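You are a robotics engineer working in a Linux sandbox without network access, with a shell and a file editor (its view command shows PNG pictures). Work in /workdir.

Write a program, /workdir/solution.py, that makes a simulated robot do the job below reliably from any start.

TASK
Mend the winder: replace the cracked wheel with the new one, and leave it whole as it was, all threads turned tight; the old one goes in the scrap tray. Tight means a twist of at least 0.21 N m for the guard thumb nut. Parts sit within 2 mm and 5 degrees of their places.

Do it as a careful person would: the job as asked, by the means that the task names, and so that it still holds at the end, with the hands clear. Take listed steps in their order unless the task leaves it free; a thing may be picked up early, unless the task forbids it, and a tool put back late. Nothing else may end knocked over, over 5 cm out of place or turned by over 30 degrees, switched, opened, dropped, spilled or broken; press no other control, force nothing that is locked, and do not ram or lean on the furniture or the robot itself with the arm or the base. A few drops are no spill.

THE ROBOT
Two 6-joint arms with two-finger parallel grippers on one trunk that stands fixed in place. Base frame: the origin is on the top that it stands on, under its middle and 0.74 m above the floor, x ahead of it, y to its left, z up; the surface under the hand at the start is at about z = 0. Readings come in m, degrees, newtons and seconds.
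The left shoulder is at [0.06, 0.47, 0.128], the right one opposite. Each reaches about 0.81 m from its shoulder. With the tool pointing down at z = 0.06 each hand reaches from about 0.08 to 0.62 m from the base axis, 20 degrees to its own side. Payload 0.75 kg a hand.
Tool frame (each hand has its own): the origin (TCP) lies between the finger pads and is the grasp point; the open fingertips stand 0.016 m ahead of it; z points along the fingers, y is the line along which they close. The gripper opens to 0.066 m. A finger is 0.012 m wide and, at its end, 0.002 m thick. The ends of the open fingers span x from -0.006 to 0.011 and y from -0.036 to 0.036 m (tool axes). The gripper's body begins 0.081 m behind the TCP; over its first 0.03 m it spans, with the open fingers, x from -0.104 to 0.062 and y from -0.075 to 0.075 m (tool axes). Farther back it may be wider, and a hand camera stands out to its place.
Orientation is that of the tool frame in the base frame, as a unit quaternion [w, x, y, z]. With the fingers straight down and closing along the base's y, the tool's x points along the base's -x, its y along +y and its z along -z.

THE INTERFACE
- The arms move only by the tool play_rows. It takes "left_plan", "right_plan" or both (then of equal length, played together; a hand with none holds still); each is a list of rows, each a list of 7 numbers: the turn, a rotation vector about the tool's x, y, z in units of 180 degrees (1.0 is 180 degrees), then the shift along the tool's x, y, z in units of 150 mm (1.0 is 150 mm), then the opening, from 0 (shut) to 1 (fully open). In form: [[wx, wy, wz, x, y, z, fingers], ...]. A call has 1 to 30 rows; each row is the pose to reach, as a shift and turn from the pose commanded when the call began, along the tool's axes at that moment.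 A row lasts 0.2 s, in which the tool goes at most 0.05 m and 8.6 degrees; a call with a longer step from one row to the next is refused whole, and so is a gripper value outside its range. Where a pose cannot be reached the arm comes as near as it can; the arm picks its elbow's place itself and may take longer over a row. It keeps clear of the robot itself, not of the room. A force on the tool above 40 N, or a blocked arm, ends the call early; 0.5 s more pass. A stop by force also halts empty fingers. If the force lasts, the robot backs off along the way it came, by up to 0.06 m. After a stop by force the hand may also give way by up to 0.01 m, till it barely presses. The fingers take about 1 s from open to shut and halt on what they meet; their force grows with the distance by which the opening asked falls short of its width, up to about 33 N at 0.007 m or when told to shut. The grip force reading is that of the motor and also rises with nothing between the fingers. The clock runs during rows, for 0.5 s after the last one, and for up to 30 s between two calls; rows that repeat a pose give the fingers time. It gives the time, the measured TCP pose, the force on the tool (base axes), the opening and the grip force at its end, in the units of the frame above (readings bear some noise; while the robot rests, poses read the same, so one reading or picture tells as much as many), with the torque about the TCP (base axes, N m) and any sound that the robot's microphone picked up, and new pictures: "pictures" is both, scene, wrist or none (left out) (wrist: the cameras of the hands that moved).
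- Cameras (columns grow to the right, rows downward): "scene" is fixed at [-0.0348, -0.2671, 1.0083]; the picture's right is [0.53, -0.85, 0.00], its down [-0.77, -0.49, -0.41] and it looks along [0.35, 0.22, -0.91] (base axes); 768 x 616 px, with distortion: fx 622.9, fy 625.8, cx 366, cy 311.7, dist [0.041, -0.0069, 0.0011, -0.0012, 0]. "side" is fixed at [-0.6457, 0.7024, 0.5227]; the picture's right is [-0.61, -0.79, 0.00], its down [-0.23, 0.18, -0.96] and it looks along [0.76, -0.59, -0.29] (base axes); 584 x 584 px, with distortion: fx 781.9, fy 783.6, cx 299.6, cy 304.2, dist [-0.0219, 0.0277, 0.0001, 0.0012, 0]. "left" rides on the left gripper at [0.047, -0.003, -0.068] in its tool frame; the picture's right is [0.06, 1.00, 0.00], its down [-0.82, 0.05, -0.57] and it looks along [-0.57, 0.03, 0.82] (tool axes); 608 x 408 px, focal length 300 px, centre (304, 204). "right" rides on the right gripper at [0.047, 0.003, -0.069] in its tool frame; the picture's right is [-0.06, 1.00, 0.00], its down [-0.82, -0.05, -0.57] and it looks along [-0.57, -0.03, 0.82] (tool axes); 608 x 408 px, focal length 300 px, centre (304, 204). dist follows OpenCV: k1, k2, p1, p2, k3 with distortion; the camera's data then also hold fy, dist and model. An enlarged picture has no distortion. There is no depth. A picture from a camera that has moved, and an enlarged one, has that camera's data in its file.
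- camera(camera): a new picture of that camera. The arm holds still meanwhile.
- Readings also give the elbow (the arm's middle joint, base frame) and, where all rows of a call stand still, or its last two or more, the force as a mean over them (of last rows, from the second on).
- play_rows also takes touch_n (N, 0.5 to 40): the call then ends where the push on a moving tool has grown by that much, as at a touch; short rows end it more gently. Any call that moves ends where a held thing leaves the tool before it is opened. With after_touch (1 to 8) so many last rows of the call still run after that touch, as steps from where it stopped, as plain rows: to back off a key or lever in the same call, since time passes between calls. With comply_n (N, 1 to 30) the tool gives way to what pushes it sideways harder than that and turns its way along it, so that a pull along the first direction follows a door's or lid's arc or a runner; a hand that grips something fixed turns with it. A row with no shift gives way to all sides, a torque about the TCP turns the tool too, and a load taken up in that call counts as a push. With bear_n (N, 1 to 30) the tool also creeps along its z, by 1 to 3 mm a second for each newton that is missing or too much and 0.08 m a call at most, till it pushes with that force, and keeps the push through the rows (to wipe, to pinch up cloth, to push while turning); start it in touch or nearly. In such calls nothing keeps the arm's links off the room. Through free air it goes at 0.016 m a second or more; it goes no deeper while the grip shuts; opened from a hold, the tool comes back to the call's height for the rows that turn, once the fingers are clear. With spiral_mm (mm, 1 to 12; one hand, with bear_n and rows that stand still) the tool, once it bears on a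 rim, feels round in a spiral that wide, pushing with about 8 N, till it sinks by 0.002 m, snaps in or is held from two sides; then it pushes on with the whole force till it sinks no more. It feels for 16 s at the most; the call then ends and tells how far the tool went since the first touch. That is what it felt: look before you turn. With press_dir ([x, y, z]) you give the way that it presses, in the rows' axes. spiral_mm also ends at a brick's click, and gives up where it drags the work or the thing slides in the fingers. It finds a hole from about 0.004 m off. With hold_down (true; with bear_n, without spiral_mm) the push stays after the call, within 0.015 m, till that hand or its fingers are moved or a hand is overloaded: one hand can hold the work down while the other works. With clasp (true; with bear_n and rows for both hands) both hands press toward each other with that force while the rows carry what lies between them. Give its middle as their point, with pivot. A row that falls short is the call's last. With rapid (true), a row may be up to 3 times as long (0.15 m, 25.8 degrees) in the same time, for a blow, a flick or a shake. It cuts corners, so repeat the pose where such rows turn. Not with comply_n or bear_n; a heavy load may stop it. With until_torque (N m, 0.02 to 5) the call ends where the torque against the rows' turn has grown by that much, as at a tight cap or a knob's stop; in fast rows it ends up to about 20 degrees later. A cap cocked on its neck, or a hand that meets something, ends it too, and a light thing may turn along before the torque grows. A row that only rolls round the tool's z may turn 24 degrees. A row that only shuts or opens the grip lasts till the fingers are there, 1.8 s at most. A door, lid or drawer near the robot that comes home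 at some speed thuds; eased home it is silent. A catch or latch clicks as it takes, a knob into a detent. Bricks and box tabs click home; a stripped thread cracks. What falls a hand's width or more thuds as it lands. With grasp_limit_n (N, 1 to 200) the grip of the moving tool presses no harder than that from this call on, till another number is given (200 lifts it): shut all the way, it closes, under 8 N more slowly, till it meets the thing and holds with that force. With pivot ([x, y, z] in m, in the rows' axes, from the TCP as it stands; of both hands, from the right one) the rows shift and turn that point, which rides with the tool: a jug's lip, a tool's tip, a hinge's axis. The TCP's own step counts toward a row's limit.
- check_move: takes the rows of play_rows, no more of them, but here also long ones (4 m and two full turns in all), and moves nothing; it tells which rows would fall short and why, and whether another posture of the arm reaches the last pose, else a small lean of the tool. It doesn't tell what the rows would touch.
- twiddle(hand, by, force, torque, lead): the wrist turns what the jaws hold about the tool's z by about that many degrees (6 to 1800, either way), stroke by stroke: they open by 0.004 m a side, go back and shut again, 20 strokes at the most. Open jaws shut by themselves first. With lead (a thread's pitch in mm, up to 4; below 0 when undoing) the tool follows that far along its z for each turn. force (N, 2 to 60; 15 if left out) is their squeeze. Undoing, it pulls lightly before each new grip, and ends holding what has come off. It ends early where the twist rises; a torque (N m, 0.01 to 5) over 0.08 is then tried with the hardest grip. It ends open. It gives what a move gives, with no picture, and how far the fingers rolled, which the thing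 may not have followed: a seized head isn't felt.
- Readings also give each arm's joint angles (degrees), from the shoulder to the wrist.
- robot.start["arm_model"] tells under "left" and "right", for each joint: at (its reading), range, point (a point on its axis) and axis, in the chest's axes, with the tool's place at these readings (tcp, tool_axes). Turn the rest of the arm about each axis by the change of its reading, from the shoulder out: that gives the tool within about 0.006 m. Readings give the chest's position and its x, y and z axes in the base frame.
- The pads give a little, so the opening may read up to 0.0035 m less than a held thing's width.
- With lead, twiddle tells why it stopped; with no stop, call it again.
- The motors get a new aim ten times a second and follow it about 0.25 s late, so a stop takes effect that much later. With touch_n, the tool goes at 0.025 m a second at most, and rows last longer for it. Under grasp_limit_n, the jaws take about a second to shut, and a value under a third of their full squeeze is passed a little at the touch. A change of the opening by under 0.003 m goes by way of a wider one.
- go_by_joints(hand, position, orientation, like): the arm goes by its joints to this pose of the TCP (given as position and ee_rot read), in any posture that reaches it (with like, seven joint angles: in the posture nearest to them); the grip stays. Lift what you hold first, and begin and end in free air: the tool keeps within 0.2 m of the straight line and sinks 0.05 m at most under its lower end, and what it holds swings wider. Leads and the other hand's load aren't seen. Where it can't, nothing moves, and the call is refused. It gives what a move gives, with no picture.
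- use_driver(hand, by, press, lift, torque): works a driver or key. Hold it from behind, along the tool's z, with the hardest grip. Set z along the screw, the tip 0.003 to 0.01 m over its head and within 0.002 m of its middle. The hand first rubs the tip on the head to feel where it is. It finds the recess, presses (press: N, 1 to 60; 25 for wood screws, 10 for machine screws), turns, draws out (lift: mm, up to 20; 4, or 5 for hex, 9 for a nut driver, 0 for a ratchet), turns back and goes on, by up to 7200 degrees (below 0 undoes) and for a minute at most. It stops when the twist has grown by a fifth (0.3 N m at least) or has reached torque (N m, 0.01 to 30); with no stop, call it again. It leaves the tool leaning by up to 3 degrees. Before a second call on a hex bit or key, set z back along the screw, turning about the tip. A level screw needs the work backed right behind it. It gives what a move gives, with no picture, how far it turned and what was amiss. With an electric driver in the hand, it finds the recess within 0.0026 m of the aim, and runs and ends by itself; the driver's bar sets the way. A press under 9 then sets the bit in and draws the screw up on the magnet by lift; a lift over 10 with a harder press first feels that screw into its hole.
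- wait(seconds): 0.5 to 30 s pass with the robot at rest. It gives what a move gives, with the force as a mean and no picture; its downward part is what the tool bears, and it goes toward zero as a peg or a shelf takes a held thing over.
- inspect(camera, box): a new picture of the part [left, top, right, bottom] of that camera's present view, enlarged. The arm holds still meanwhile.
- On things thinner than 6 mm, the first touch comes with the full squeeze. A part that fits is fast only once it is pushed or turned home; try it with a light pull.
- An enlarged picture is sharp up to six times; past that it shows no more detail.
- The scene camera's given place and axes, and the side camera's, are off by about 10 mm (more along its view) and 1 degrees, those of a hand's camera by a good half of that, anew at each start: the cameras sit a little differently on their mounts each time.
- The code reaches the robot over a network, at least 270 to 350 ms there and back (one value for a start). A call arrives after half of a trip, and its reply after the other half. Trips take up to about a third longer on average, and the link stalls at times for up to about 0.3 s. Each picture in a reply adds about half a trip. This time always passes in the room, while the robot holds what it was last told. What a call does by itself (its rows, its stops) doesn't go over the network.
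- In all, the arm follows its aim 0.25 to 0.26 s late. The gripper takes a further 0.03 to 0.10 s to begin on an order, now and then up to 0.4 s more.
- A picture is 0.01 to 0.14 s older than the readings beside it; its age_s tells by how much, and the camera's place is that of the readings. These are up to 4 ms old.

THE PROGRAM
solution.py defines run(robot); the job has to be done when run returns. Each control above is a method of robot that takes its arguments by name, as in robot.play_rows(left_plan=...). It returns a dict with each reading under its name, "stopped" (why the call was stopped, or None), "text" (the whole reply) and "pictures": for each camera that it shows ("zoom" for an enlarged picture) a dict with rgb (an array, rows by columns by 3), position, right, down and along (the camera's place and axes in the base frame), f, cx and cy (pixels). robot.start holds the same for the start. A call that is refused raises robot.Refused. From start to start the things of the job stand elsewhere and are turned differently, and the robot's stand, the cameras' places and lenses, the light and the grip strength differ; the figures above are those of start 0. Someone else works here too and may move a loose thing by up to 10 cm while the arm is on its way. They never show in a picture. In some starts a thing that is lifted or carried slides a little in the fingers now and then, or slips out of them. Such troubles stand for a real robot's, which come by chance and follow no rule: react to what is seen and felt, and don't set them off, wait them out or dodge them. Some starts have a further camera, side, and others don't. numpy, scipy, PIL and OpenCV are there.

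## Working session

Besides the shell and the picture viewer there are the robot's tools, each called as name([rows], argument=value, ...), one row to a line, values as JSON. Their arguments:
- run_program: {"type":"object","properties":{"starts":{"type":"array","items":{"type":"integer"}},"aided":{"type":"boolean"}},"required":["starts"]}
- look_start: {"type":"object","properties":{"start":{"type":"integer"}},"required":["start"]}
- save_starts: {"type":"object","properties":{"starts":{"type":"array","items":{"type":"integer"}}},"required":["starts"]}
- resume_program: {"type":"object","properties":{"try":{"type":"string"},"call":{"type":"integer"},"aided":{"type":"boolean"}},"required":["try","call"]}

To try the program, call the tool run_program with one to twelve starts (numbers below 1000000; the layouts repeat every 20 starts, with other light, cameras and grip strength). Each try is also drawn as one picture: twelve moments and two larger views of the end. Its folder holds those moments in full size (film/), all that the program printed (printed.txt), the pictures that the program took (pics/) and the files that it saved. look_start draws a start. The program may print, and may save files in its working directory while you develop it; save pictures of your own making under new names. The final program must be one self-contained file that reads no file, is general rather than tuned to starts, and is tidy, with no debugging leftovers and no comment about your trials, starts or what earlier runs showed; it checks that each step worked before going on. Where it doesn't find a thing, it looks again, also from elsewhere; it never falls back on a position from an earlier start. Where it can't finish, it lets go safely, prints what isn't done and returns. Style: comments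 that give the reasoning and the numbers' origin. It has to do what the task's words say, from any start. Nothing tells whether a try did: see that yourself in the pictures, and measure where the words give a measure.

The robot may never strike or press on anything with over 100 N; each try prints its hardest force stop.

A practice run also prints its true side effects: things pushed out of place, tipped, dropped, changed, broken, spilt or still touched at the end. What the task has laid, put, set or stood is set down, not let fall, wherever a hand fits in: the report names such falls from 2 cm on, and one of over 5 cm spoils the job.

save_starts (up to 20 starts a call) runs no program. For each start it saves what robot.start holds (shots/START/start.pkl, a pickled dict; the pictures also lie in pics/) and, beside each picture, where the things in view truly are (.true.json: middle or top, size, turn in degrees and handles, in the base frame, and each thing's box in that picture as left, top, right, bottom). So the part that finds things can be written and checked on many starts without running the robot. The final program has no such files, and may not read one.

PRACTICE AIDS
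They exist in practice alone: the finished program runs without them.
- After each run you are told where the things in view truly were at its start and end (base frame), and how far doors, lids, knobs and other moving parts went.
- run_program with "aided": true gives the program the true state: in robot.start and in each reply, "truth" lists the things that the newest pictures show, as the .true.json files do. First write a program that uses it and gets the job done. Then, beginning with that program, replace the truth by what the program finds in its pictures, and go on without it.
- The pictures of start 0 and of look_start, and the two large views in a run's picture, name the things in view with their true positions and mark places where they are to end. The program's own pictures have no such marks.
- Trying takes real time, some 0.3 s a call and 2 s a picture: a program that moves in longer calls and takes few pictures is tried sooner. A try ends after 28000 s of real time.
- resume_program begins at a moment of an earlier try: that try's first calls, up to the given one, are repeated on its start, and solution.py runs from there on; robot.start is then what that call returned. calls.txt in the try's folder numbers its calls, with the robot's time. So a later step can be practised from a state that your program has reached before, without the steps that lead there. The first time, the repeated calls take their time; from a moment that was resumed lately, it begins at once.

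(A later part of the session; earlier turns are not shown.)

```bash
cd /workdir && wc -l src/*.py && cat src/00_head.py src/10_geometry.py src/20_vision.py
```

```text
   12 src/00_head.py
  100 src/10_geometry.py
  300 src/20_vision.py
  253 src/30_things.py
  289 src/40_arm.py
  180 src/50_bench.py
  538 src/60_job.py
 1672 total
"""Mend the bobbin winder."""

import re
from contextlib import suppress
from functools import cached_property
from itertools import islice

import cv2
import numpy as np
from scipy.ndimage import gaussian_filter, gaussian_filter1d
from scipy.spatial.transform import Rotation

# ---------------------------------------------------------------- geometry

UP = np.array([0.0, 0.0, 1.0])
FINGERS_DOWN = np.diag([-1.0, 1.0, -1.0])


class Trouble(Exception):
    """A step that didn't work and that the step itself can't put right."""


class Mishap(Trouble):
    """A slip or a miss, after which the step can be begun again."""


class OutOfReach(Mishap):
    """A pose that the arm can't take, or can't get to."""


def turn(rotvec):
    return Rotation.from_rotvec(rotvec).as_matrix()


def rotvec_of(axes):
    return Rotation.from_matrix(axes).as_rotvec()


def spin(degrees):
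    return turn(UP * np.radians(degrees))


def unit(v):
    return v / np.maximum(np.linalg.norm(v, axis=-1, keepdims=True), 1e-12)


def across(v):
    """Length of the horizontal part."""
    return np.hypot(v[..., 0], v[..., 1])


def bearing(v):
    return np.degrees(np.arctan2(v[1], v[0]))


def wrap(degrees):
    return (degrees + 180) % 360 - 180


def angle_between(a, b):
    return np.degrees(np.arccos(np.clip(unit(a) @ unit(b), -1, 1)))


def swing(a, b):
    """The smallest turn that takes direction a to direction b."""
    return turn(unit(np.cross(a, b)) * np.radians(angle_between(a, b)))


def at_height(p, z):
    return np.array([p[0], p[1], z])


def circle(radius, z=0.0, count=12):
    a = np.arange(count) * 2 * np.pi / count
    return np.c_[radius * np.cos(a), radius * np.sin(a), np.full(count, z)]


def grid(xs, ys, z=0.0):
    return np.array(np.meshgrid(xs, ys, z, indexing="ij")).reshape(3, -1).T


class Pose:
    """A frame: its origin p and its axes, the columns of R."""

    def __init__(self, p=(0, 0, 0), R=np.eye(3)):
        self.p, self.R = np.array(p, float), np.array(R, float)

    def __matmul__(self, other):
        return Pose(self.out(other.p), self.R @ other.R)

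    def inverse(self):
        return Pose(-self.R.T @ self.p, self.R.T)

    def out(self, points):
        return np.asarray(points) @ self.R.T + self.p

    def into(self, points):
        return (np.asarray(points) - self.p) @ self.R

    def shifted(self, by):
        return Pose(self.p + by, self.R)


def upright(R):
    """These tool axes, swung till the fingers point straight down."""
    return swing(R[:, 2], -UP) @ R


def pointing_down(p, yaw, lean=0):
    """A pose of the tool. It leans about the fingers' closing line; a lean above 0 takes the camera's side down."""
    return Pose(p, spin(yaw) @ FINGERS_DOWN @ turn([0, -np.radians(lean), 0]))

# ---------------------------------------------------------------- seeing
# A colour is a function of hue (degrees), saturation and brightness (0..255)
# that gives 0..1. The things' hues are: guard and spool 3, bench 30, wheel hub
# 43, winder body and paper 55 (pale), tray 218. The ramps leave room for a
# camera's colour cast, for shade and for the lamp's glare.

WOOD_RGB = np.array([120, 90, 58])


def ramp(x, zero, one):
    return np.clip((x - zero) / (one - zero), 0, 1)


def red(h, s, v):
    return ramp(abs(h - 1), 21, 13) * ramp(s, 0.12, 0.25) * ramp(v, 20, 35)


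def wood(h, s, v):
    return ramp(h, 10, 18) * ramp(h, 52, 43) * ramp(s, 0.18, 0.32) * ramp(v, 25, 40)


def cream(h, s, v):
    return ramp(h, 28, 38) * ramp(h, 130, 100) * ramp(s, 0.46, 0.36) * ramp(v, 60, 90)


def paper(h, s, v):
    return ramp(s, 0.4, 0.3) * ramp(v, 80, 110)


def steel(h, s, v):
    return ramp(s, 0.32, 0.2) * ramp(v, 35, 50)


def yellow(h, s, v):
    """Brass, which the lamp's glare turns white."""
    return np.maximum(ramp(h, 30, 36) * ramp(h, 64, 56) * ramp(s, 0.35, 0.5) * ramp(v, 30, 50), ramp(v, 215, 240))


def black(h, s, v):
    return ramp(v * (1 + 2 * ramp(s, 0.25, 0.6)), 125, 85)


def new_tyre(h, s, v):
    return ramp(s, 0.45, 0.3) * ramp(v, 105, 75)


def old_tyre(h, s, v):
    return ramp(s, 0.42, 0.28) * ramp(v, 30, 50)


def blue(h, s, v):
    return ramp(abs(h - 218), 35, 20) * ramp(s, 0.15, 0.3)


def anything(h, s, v):
    return np.ones_like(v)


def changed(h, s, v):
    """Nothing is, till View.compare has shown otherwise."""
    return np.zeros_like(v)


def but(colour):
    return lambda h, s, v: 1 - colour(h, s, v)


def hue_sat_val(rgb):
    h, s, v = cv2.split(cv2.cvtColor(rgb, cv2.COLOR_RGB2HSV))
    return (h + 60) % 360 - 60, s, v


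class View:
    """A picture, freed of distortion, and the pose of the camera that took it."""

    def __init__(self, picture, gains=1.0):
        rgb = picture["rgb"]
        self.focal = np.array([picture["f"], picture.get("fy", picture["f"])], float)
        self.middle = np.array([picture["cx"], picture["cy"]], float) - 0.5
        if np.any(picture.get("dist", 0)):
            lens = np.diag([*self.focal, 1.0])
            lens[:2, 2] = self.middle
            rgb = cv2.undistort(rgb, lens, np.array(picture["dist"], float))
        self.rgb = (rgb * gains).astype(np.float32)
        self.size = np.array(rgb.shape[1::-1])
        axes = np.c_[picture["right"], picture["down"], picture["along"]]
        self.pose = Pose(picture["position"], Rotation.from_matrix(axes).as_matrix())
        self.masked = np.zeros(rgb.shape[:2], np.uint8)
        self.layers = {}

    def project(self, points):
        q = self.pose.into(points)
        return q[..., :2] / np.maximum(q[..., 2:], 1e-3) * self.focal + self.middle

    def pixels(self, uv):
        """Row and column of each image point, and whether it is in plain view."""
        col, row = np.moveaxis(np.clip(np.rint(uv), 0, self.size - 1).astype(int), -1, 0)
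        inside = np.all((uv > 3) & (uv < self.size - 4), axis=-1)
        return row, col, inside & (self.masked[row, col] == 0)

    def colour_at(self, points):
        row, col, seen = self.pixels(self.project(points))
        return np.median(self.rgb[row, col][seen], 0) if seen.any() else np.zeros(3)

    def fill(self, image, points, value):
        """Paint over where this convex body shows. It is cut off just before the lens."""
        ahead = self.pose.into(points)[:, 2] - 0.01
        front, back = ahead > 0, ahead <= 0
        share = ahead[front, None, None] / (ahead[front, None, None] - ahead[back, None])
        cuts = points[front, None] + share * (points[back] - points[front, None])
        if front.any():
            uv = self.project(np.vstack([points[front], cuts.reshape(-1, 3)]))
            cv2.fillPoly(image, [cv2.convexHull(uv.astype(np.int32))], value)

    def mask(self, points):
        """Leave out what lies behind this convex body."""
        self.fill(self.masked, points, 1)

    def compare(self, earlier):
        """Note where this picture differs from an earlier one. Grain gives 0.02, shadows 0.2, a part 0.4 or more."""
        difference = gaussian_filter(np.log((self.rgb + 20) / (earlier.rgb + 20)), (1, 1, 0))
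        self.layers[changed] = ramp(np.linalg.norm(difference, axis=2), 0.05, 0.3)

    def scan(self, marks, spots, axes=np.eye(3)):
        """How well (0..1) a thing would match the picture at each of these spots.

        marks lists colours with the thing's points that must show them. Points
        out of view don't count, but a colour needs a third of its points in view.
        """
        score = np.ones(len(spots))
        for colour, points in marks:
            if colour not in self.layers:
                self.layers[colour] = colour(*hue_sat_val(cv2.blur(self.rgb, (2, 2))))
            left = np.flatnonzero(score > 0.25)
            row, col, seen = self.pixels(self.project(spots[left, None] + points @ axes.T))
            hits = (self.layers[colour][row, col] * seen).sum(1)
            score[score <= 0.25] = 0
            score[left] *= hits / np.maximum(seen.sum(1), len(points) / 3)
        return score

    def candidates(self, marks, spots, yaws=(0,), count=4, odds=1.0):
        """The best matching poses, at least 2 cm apart, with their scores. odds favours some spots."""
        scores = np.array([self.scan(marks, spots, spin(yaw)) for yaw in yaws]) * odds
        score, found = scores.max(0), []
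        while len(found) < count and np.any(score > 0.3):
            best = score.argmax()
            found.append((Pose(spots[best], spin(yaws[scores[:, best].argmax()])), score[best]))
            score = score * (across(spots - spots[best]) > 0.02)
        return found

    def box_round(self, point, radius):
        """The part of the picture that holds this ball, at most six times enlarged."""
        half_height = radius * self.focal[1] / np.linalg.norm(point - self.pose.p)
        half = self.size / 2 * np.clip(2 * half_height / self.size[1], 1 / 6, 1)
        middle = np.clip(self.project(point), half, self.size - half)
        return [int(round(edge)) for edge in (*(middle - half), *(middle + half))]

    def edges(self, points, along, outward, inner, outer, reach):
        """Seek the edge between two colours across an outline, up to reach pixels off.

        Gives the edge's image points, their normals, which were in view and which found.
        """
        uv = self.project(points)
        tangent = unit(self.project(points + 1e-4 * along) - uv)
        normal = tangent[:, ::-1] * [1, -1]
        normal *= np.sign(((self.project(points + 1e-4 * outward) - uv) * normal).sum(1))[:, None]
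        beside = 5  # colours are judged this many half pixels off an edge, clear of its blur
        steps = np.arange(-2 * reach - beside, 2 * reach + beside + 1) / 2
        line = uv[:, None] + steps[:, None] * normal[:, None]
        profile = sum(cv2.remap(self.rgb, (line + k * tangent[:, None]).astype(np.float32), None,
                                cv2.INTER_LINEAR, borderMode=cv2.BORDER_REPLICATE)
                      for k in (-1, 0, 1)) / 3
        slope = np.linalg.norm(gaussian_filter1d(profile, 1.4, axis=1, order=1), axis=2)
        hsv = hue_sat_val(profile)
        match = np.roll(inner(*hsv), beside, 1) * np.roll(outer(*hsv), -beside, 1)
        peak = (slope >= np.roll(slope, 1, 1)) & (slope > np.roll(slope, -1, 1))
        score = slope * match * (peak & (match > 0.25)) * (1 - 0.5 * (steps / (reach + 1)) ** 2)
        best = score[:, beside:-beside].argmax(1) + beside
        each = np.arange(len(best))
        # Blur mixes light, not grey levels: the true edge is where the light changes fastest.
        light = np.linalg.norm(gaussian_filter1d(profile ** 2.2, 1.4, axis=1, order=1), axis=2)
        top = best + light[each[:, None], best[:, None] + [-2, -1, 0, 1, 2]].argmax(1) - 2
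        a, b, c = (light[each, top + k] for k in (-1, 0, 1))
        offset = steps[top] + np.clip(0.25 * (a - c) / np.minimum(a - 2 * b + c, -1e-6), -0.5, 0.5)
        edge = uv + offset[:, None] * normal
        seen = self.pixels(uv)[2]
        return edge, normal, seen, seen & self.pixels(edge)[2] & (score[each, best] > 1.0)

    @cached_property
    def slopes(self):
        """Squared as complex numbers, the slopes of light and dark edges point the same way."""
        slope = (gaussian_filter(self.rgb, (1.5, 1.5, 0), (0, 1, 0))
                 + 1j * gaussian_filter(self.rgb, (1.5, 1.5, 0), (1, 0, 0)))
        return (slope ** 2).sum(2) / ((abs(slope) ** 2).sum(2) + 20)

    def agreement(self, outline, pose, shifts=np.zeros((1, 3))):
        """For each shift, how well the outline runs along edges: 1 if all of it does, about 0 by chance."""
        stretches = outline(pose.into(self.pose.p))
        points, along = (np.vstack([s[k] for s in stretches]) @ pose.R.T for k in (0, 1))
        points += pose.p
        tangent = unit(self.project(points + 1e-4 * along) - self.project(points)) @ [1, 1j]
        row, col, seen = self.pixels(self.project(points + shifts[:, None]))
        return -((self.slopes[row, col] / tangent ** 2).real * seen).sum(1) / np.maximum(seen.sum(1), len(points) / 2)

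    def snap(self, outline, guess, doubt):
        """Shift a thing by up to twice the doubt, to where most of its outline runs along edges."""
        sideways, deep = np.linspace(-2, 2, 41), np.linspace(-2, 2, 9)
        shifts = grid(sideways, sideways, deep) @ swing(UP, guess.p - self.pose.p).T * np.max(doubt)
        score = self.agreement(outline, guess, shifts) - 0.01 * ((shifts / doubt) ** 2).sum(1)
        return guess.shifted(shifts[score.argmax()])

    def fit(self, outline, guess, shift_doubt, turn_doubt, snap=False):
        """Move a thing from its guessed pose till its outline lies on the picture's edges.

        outline(eye) lists, as seen from eye in the thing's frame, stretches of
        (points, along, outward, inner colour, outer colour). The doubts (m and
        degrees, for all or each axis) say how firmly the guess holds. Small things,
        whose edges crowd, are best snapped first. Gives the pose and the share of
        the visible outline that was found in its place.
        """
        doubt = np.r_[np.ones(3) * shift_doubt, np.ones(3) * np.radians(turn_doubt)]
        scale = self.focal[0] / np.linalg.norm(guess.p - self.pose.p)  # pixels a metre
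        pose = self.snap(outline, guess, shift_doubt) if snap else guess
        reach = 6 if snap else int(2.5 * doubt[:3].max() * scale)
        for reach in [r for r in (reach, reach // 2, reach // 2, reach // 4) if r > 3] + [3, 3]:
            stretches = [s for s in outline(pose.into(self.pose.p)) if len(s[0])]
            points = np.vstack([s[0] for s in stretches])
            edge, normal, seen, found = map(np.concatenate, zip(*(
                self.edges(pose.out(p), t @ pose.R.T, n @ pose.R.T, inner, outer, reach)
                for p, t, n, inner, outer in stretches)))
            for leniency in np.geomspace(reach / 2, reach / 6, 5):
                world = pose.out(points)
                uv = self.project(world)
                miss = ((uv - edge) * normal).sum(1)
                gain = np.stack([((self.project(world + 1e-5 * axis) - uv) * normal).sum(1) / 1e-5
                                 for axis in np.eye(3)], 1)
                slopes = np.c_[gain, np.cross(world - pose.p, gain)] * doubt
                weight = found / (1 + (miss / leniency) ** 2) ** 2
                strayed = np.r_[pose.p - guess.p, rotvec_of(pose.R @ guess.R.T)] / doubt
                step = -doubt * np.linalg.solve((slopes.T * weight) @ slopes + np.eye(6),
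                                                slopes.T @ (weight * miss) + strayed)
                pose = Pose(pose.p + step[:3], turn(step[3:]) @ pose.R)
        in_place = found & (abs(miss) < max(1.2, 0.0003 * scale))  # no edge is quite sharp
        return pose, in_place.sum() / max(seen.sum(), 30)


class Camera:
    def __init__(self, robot, name):
        self.robot, self.name, self.gains = robot, name, 1.0
        self.lens = View(robot.start["pictures"][name])

    def look(self, point=None, radius=None):
        """A new picture: the whole one, or that ball enlarged."""
        if point is None:
            return View(self.robot.camera(camera=self.name)["pictures"][self.name], self.gains)
        box = self.lens.box_round(point, radius)
        return View(self.robot.inspect(camera=self.name, box=box)["pictures"]["zoom"], self.gains)

    def balance(self, view, bench_points):
        """Undo a strong colour cast, judged by points that mostly show the bench."""
        cast = np.log(view.colour_at(bench_points) / WOOD_RGB + 1e-3)
        if np.ptp(cast) > 0.3:  # grain and sheen account for up to 0.15
            self.gains = self.gains * np.exp(0.85 * (cast.mean() - cast))  # sheen makes it look stronger


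def rim(radius, z, inner, outer, eye=None, arc=(0, 180), middle=(0, 0), count=72):
    """Outline of a level circle; given eye, only its stretch within so many degrees of the eye's side."""
    outward = circle(1.0, 0.0, count)
    if eye is not None:
        off = abs(wrap(np.arange(count) * 360 / count - bearing(eye - [*middle, 0])))
        outward = outward[(off >= arc[0]) & (off <= arc[1])]
    return radius * outward + [*middle, z], np.cross(UP, outward), outward, inner, outer


def far_side(radius, eye, middle=(0, 0)):
    """The arc of a cylinder's top edge that stands against the background."""
    return np.degrees(np.arccos(min(radius / across(eye - [*middle, 0]), 1))), 180


def flank(start, end, radius, side, inner, outer, eye, count):
    """Outline, on the given side, of a round bar that runs from start to end."""
    start, end = np.array(start, float), np.array(end, float)
    along = unit(end - start)
    sight = eye - start - along * ((eye - start) @ along)
    sideways = unit(np.cross(along, sight))
    share = min(radius / np.linalg.norm(sight), 1.0)
    outward = unit(sight) * share + sideways * np.sign(sideways @ side) * np.sqrt(1 - share ** 2)
    return (np.linspace(start, end, count) + radius * outward,
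            np.tile(along, (count, 1)), np.tile(outward, (count, 1)), inner, outer)


def polygon(corners, inner, outer, count):
    """Outline of a flat, convex shape; outer gives the colour beyond each of its sides."""
    corners = np.array(corners, float)
    stretches = []
    for start, end, beyond in zip(corners, np.roll(corners, -1, 0), outer):
        points = np.linspace(start, end, count + 4)[2:-2]
        stretches.append((points, np.tile(unit(end - start), (count, 1)),
                          np.tile(unit((start + end) / 2 - corners.mean(0)), (count, 1)), inner, beyond))
    return stretches
```

```bash
cd /workdir && cat src/30_things.py
```

```text
# ---------------------------------------------------------------- the things
# Sizes are measured from enlarged pictures. The winder's frame lies on the
# bench under the spindle, with y toward the spool. The leaflet's lies in
# the middle of its footprint, with x away from its printed face.

BODY_X, BODY_Y, BODY_TOP, BODY_ROUNDING = (-0.0475, 0.0475), (-0.0798, 0.120), 0.0472, 0.009
SPOOL, SPOOL_RADIUS, SPOOL_TOP = (0.020, 0.0951), 0.0119, 0.0866
BOBBIN, BOBBIN_RADIUS, BOBBIN_TOP = (-0.020, -0.062), 0.0099, 0.0627
SPINDLE_TIP, PITCH, THREAD_TRAVEL = 0.0925, 0.00125, 0.0075
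WALL_Y = -0.65  # the winder is screwed to the bench, and the bench stands in a corner
SEARCHED_X, SEARCHED_Y = (-0.44, 0.28), (-0.52, 0.65)  # the bench, less the hand's width along the walls
TRAY_X, TRAY_Y, TRAY_RIM, TRAY_WALL, TRAY_FLOOR = (-0.05, 0.05), (-0.065, 0.065), 0.025, 0.007, 0.004
LEAFLET_FOOT, LEAFLET_END, LEAFLET_RIDGE, LEAFLET_LEAN = 0.0965, 0.21, 0.265, 0.14
LEAFLET_FACE = unit(np.array([-LEAFLET_RIDGE, 0, LEAFLET_LEAN]))


def border(xs, ys, z, grow=0.0):
    """Points round a rectangle that is grown by that much."""
    (x0, x1), (y0, y1) = np.add(xs, (-grow, grow)), np.add(ys, (-grow, grow))
    return np.vstack([grid((x0, x1), np.linspace(y0, y1, 9), z), grid(np.linspace(x0, x1, 6)[1:-1], (y0, y1), z)])


def winder_outline(eye):
    """The body's rounded upper edges, the spool and the bobbin."""
    r = BODY_ROUNDING
    (x0, x1), (y0, y1), z = np.add(BODY_X, (r, -r)), np.add(BODY_Y, (r, -r)), BODY_TOP - r
    stretches = []
    for start, end, side, count in (((x0, y0, z), (x0, y1, z), (-1, 0, 0), 50),
                                    ((x1, y0, z), (x1, y1, z), (1, 0, 0), 50),
                                    ((x0, y0, z), (x1, y0, z), (0, -1, 0), 25),
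                                    ((x0, y1, z), (x1, y1, z), (0, 1, 0), 25)):
        if (eye - start) @ side < r:  # else the wall below this edge shows, and hides its outline
            stretches.append(flank(start, end, r, side + 0.2 * UP, cream, wood, eye, count))
    sideways = np.cross(UP, eye - [*SPOOL, 0])
    if across(sideways) > 0.03:
        stretches += [flank((*SPOOL, 0.054), (*SPOOL, 0.084), SPOOL_RADIUS, side, red, but(red), eye, 10)
                      for side in (sideways, -sideways)]
    return stretches + [rim(radius, top, colour, but(colour), eye, far_side(radius, eye, middle), middle, 36)
                        for middle, radius, top, colour in ((SPOOL, SPOOL_RADIUS, SPOOL_TOP, red),
                                                            (BOBBIN, BOBBIN_RADIUS, BOBBIN_TOP, steel))]


def tray_outline(eye):
    corners = grid(TRAY_X, TRAY_Y, TRAY_RIM - 0.001)[[0, 1, 3, 2]]
    sides = polygon(corners, blue, [but(blue)] * 4, 20)
    return [side for side in sides if (eye - side[0][0]) @ side[2][0] < 0]


def on_leaflet(ys, heights):
    points = grid(0.0, ys, heights)
    points[:, 0] = LEAFLET_LEAN * points[:, 2] / LEAFLET_RIDGE - LEAFLET_FOOT
    return points


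def leaflet_outline(eye):
    corners = on_leaflet((-LEAFLET_END, LEAFLET_END), (0.0, LEAFLET_RIDGE))[[0, 2, 3, 1]]
    return polygon(corners, paper, [wood] + [but(paper)] * 3, 30)


WINDER_MARKS = [(cream, border(BODY_X, BODY_Y, BODY_TOP, -0.008)),
                (but(cream), border(BODY_X, BODY_Y, 0.02, 0.02))]
SPOOL_MARK = (red, circle(0.007, SPOOL_TOP - 0.003, 8) + [*SPOOL, 0])
TRAY_MARKS = [(blue, border(TRAY_X, TRAY_Y, TRAY_RIM, -0.008)),
              (but(blue), border(TRAY_X, TRAY_Y, 0.015, 0.012))]
LEAFLET_MARKS = [(paper, on_leaflet(np.linspace(-0.195, 0.195, 9), (0.015, 0.12))),
                 (wood, grid(-LEAFLET_FOOT - 0.015, np.linspace(-0.2, 0.2, 12))),
                 (but(paper), on_leaflet((-0.23, 0.23), (0.01, 0.04, 0.08, 0.14, 0.2))),
                 (paper, on_leaflet((-0.195, 0.195), (0.04, 0.08, 0.14, 0.2)))]
LEAFLET_HULL = np.vstack([on_leaflet((-LEAFLET_END, LEAFLET_END), (0.0, LEAFLET_RIDGE)),
                          grid(LEAFLET_FOOT, (-LEAFLET_END, LEAFLET_END))])


class Part:
    """A round part of the stack. Its frame lies in the middle of its top face."""

    name = radius = height = seated_top = colour = marks = None
    insets = None  # the radii of the circles that show on its top and its bottom face
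    bore = None    # how far the bore reaches down from the top face
    bite = None    # how far the frame lies beyond the TCP in a grasp
    knurled = upside_down = handled = False

    def __init__(self):
        self.widths = (2 * self.radius, 2 * self.radius)  # between the fingers, at least and at most
        self.opening = min(2 * self.radius + 0.016, FULL_OPENING)
        self.pose = None  # where it was last seen or left; None while in a hand or out of sight
        self.missed = []  # where it was thought to be and couldn't be picked up

    def forget(self):
        if self.pose:
            self.missed.append(self.pose.p)
            self.pose = None

    @cached_property
    def tumbled(self):
        return Tumbled(self)

    def hull(self, margin=0.001):
        return np.vstack([circle(self.radius + margin, z, 24) for z in (margin, -self.height)])

    def level(self, held):
        """Given how it sits in the tool frame: the frame there that is to be level when it is set down."""
        return held

    def askew(self, closing):
        """0 if pads that close along this line meet it square on, 1 if they would clearly twist it."""
        return 10 * abs(closing[2])

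    def make_out(self, look, guess):
        """Its exact pose, if an enlarged picture shows its shape and size near this one."""
        view = look(guess.p, 2.2 * self.radius)
        for doubt in (0.003, 0.006):
            pose, share = view.fit(self.outline, Pose(guess.p), doubt, 1.5, snap=True)
            if share > 0.55 and abs(pose.p[2] - guess.p[2]) < 2.5 * doubt and self.recognise(view, pose):
                return pose

    def recognise(self, view, pose):
        """Whether what has this outline is the part."""
        return True

    def perches(self):
        """Where it may be on the spindle, in the winder's frame."""
        return grid(0.0, 0.0, np.arange(self.seated_top, SPINDLE_TIP + self.bore, 0.002))


class Nut(Part):
    name, radius, height, bore, seated_top, bite = "thumb nut", 0.015, 0.015, 0.015, 0.087, 0.0055
    colour, insets, knurled = staticmethod(steel), (0.0054, 0.0054), True
    marks = [(steel, np.vstack([circle(0.008), circle(0.012)])), (but(steel), circle(0.0205, -0.004, 16))]

    def outline(self, eye):
        return [rim(0.0143, 0.0, steel, anything), rim(0.0054, 0.0, anything, steel, count=24)]


class Guard(Part):
    name, radius, height, bore, seated_top, bite = "guard", 0.029, 0.026, 0.003, 0.072, -0.003
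    colour, insets = staticmethod(red), (0.0045, 0.0254)
    marks = [(red, np.vstack([circle(0.021), circle(0.026)])), (but(red), circle(0.037, -0.008, 16))]

    def outline(self, eye):
        arc = far_side(self.radius, eye) if across(eye) > 0.059 else (0, 180)  # its lip hides its skirt till then
        return [rim(self.radius, -0.0005, red, but(red), eye, arc, count=90)]

    def recognise(self, view, pose):
        """It is a cup, so it also shows which way up it is: the mouth's edge scores 0.7, the plain top 0."""
        self.upside_down = view.agreement(lambda eye: [rim(self.insets[1], 0.0, anything, anything)], pose)[0] > 0.3
        return True


class Wheel(Part):
    radius, height, bore, seated_top, bite = 0.0195, 0.013, 0.013, 0.0645, 0.0065
    insets = (0.0133, 0.0133)

    def __init__(self, name, tyre):
        super().__init__()
        self.name, self.tyre, self.colour = name, tyre, tyre
        self.marks = [(yellow, circle(0.009)), (tyre, circle(0.016))]

    def outline(self, eye):
        """The hub's chamfer is lit on the near side; elsewhere it is as dark as a new tyre."""
        near = far_side(self.radius, eye)[0]
        return [rim(0.0134, 0.0, yellow, self.tyre, eye, (0, 40)),
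                rim(0.0128 if self.tyre is new_tyre else 0.0133, 0.0, yellow, self.tyre, eye, (80, 180)),
                rim(self.radius, -0.0012, self.tyre, anything, eye, (near + 10, 180)),
                rim(self.radius, -0.012, self.tyre, anything, eye, (0, near - 10))]

    def recognise(self, view, pose):
        """The old tyre has gone grey. From shade to full light its brightness is 60 to 170, the new one's 25 to 80."""
        brightness = view.colour_at(pose.out(circle(0.016))).max()
        return brightness > 50 if self.tyre is old_tyre else 0 < brightness < 92


class Tumbled(Part):
    """A part that stands on its rim or leans. Its frame lies in its middle, with z toward its top face."""

    bite = 0.008  # the fingertips then clear the ground

    def __init__(self, part):
        self.part, self.name, self.radius, self.height = part, part.name, part.radius, part.radius
        self.marks = [(part.colour, circle(0.3 * part.height, 0.7 * part.radius)),
                      (but(part.colour), circle(1.2 * part.radius + 0.005, 0, 16))]
        super().__init__()
        self.widths = (part.height, np.hypot(part.height, 2 * part.radius))

    def hull(self, margin=0.001):
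        return self.part.hull(margin) + UP * self.part.height / 2

    def level(self, held):
        """Its top face comes as nearly up as the hand can lean."""
        axis = held.R[:, 2]
        lean = np.clip(np.degrees(np.arctan2(-axis[0], -axis[2])), *LEANS)
        return Pose(held.p, pointing_down(held.p, 0, lean).R.T)

    def topple(self):
        """Let go at a slant, it falls on the face that is down, unless its middle lies over its rim."""
        part, rise = self.part, self.pose.R[2, 2]
        if abs(rise) > part.height / np.hypot(part.height, 2 * part.radius):
            part.pose, part.upside_down, self.pose = Pose(at_height(self.pose.p, part.height)), rise < 0, None

    def askew(self, closing):
        """Across the band is best; on the two faces will do."""
        along = (closing @ self.pose.R[:, 2]) ** 2
        return super().askew(closing) + along + 10 * along * (1 - along)

    def perches(self):
        """Only a cup can hang askew on the spindle; a ring slides on or falls off."""
        return grid(*[np.linspace(-0.012, 0.012, 7)] * 2, [0.076] if self.part.bore < self.part.height else [])

    def outline(self, eye):
        """The face that shows, and the band. A steel face mirrors the ground, and is seen only from the front."""
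        part, either, sideways = self.part, (anything, anything), np.cross(UP, eye)
        face, inset = np.copysign(part.height / 2, eye[2]), part.insets[int(eye[2] < 0)]
        circles = [rim(inset, face, *either, count=max(int(1500 * inset), 12)),
                   rim(self.radius - 0.0005, face, *either, count=60)]
        if across(eye) < (0.7 * abs(eye[2]) if part.knurled else 1.2 * self.radius):
            return circles
        ends = np.outer((face - np.sign(face) * 0.0011, np.sign(face) * 0.0011 - face), UP)  # it is chamfered
        flanks = [flank(*ends, self.radius, side, *either, eye, 12) for side in (sideways, -sideways)]
        arcs = [rim(self.radius, z, *either, eye, (0, far_side(self.radius, eye)[0]), count=48) for z in ends[:, 2]]
        if not part.knurled:
            return flanks + (circles + arcs[1:] if abs(eye[2]) > part.height else arcs)
        ribs = [spin(bearing(eye) + angle) @ [self.radius, 0, 0] for angle in range(-50, 51, 25)]
        return circles[:1] + flanks + arcs + [flank(*(0.6 * ends + rib), 0.0, sideways, *either, eye, 5) for rib in ribs]

    def make_out(self, look, guess):
        """Try it every way round. Only the band is sure to have its colour: the nut's faces mirror the ground."""
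        view, alike = look(guess.p, 0.1), self.part.insets[0] == self.part.insets[1]

        def best(poses, shifts, count):
            found = []
            for pose in poses:
                band = rim(self.radius, 0, anything, anything, pose.into(view.pose.p), (0, 60), count=24)[0]
                colour = view.scan([(self.part.colour, band)], pose.p + shifts, pose.R)
                likely = colour >= min(0.6, colour.max())
                score = view.agreement(self.outline, pose, shifts[likely]) * colour[likely]
                score -= 0.01 * np.linalg.norm((pose.p + shifts[likely] - guess.p) / [0.01, 0.01, 0.004], axis=1)
                score -= 0.08 * min(3 * abs(pose.R[2, 2]), 1)  # it can lean only against something
                found.append((score.max(), pose.shifted(shifts[likely][score.argmax()])))
            return sorted(found, key=lambda scored: -scored[0])[:count]

        sight, coarse, fine = swing(UP, guess.p - view.pose.p), np.linspace(-0.012, 0.012, 17), np.linspace(-0.001, 0.001, 5)
        found = best([Pose(guess.p, spin(yaw) @ turn([0, np.radians(tilt), 0]))
                      for yaw, tilt, _ in grid(range(0, 180 if alike else 360, 10), range(15, 166, 25))],
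                     grid(coarse, coarse, 2 * coarse[::4]) @ sight.T, 5)
        shifts = grid(fine, fine, 4 * fine[::2]) @ sight.T
        for count in (3, 1):
            found = best([Pose(pose.p, spin(yaw) @ pose.R @ turn([0, np.radians(tilt), 0]))
                          for _, pose in found for yaw, tilt, _ in grid((-4, 0, 4), (-6, 0, 6))], shifts, count)
        score, pose = found[0]
        # It scores 0.4 to 0.8, but 0.3 in the shade of the hand. Where its faces look alike, the guess says which is up.
        if score > (0.25 if np.linalg.norm(guess.p - view.pose.p) < 0.2 else 0.35):
            return max(pose, pose @ Pose(R=FINGERS_DOWN), key=lambda way: (
                view.agreement(self.outline, way)[0] + 0.02 * np.sign(way.R[:, 2] @ guess.R[:, 2])))
```

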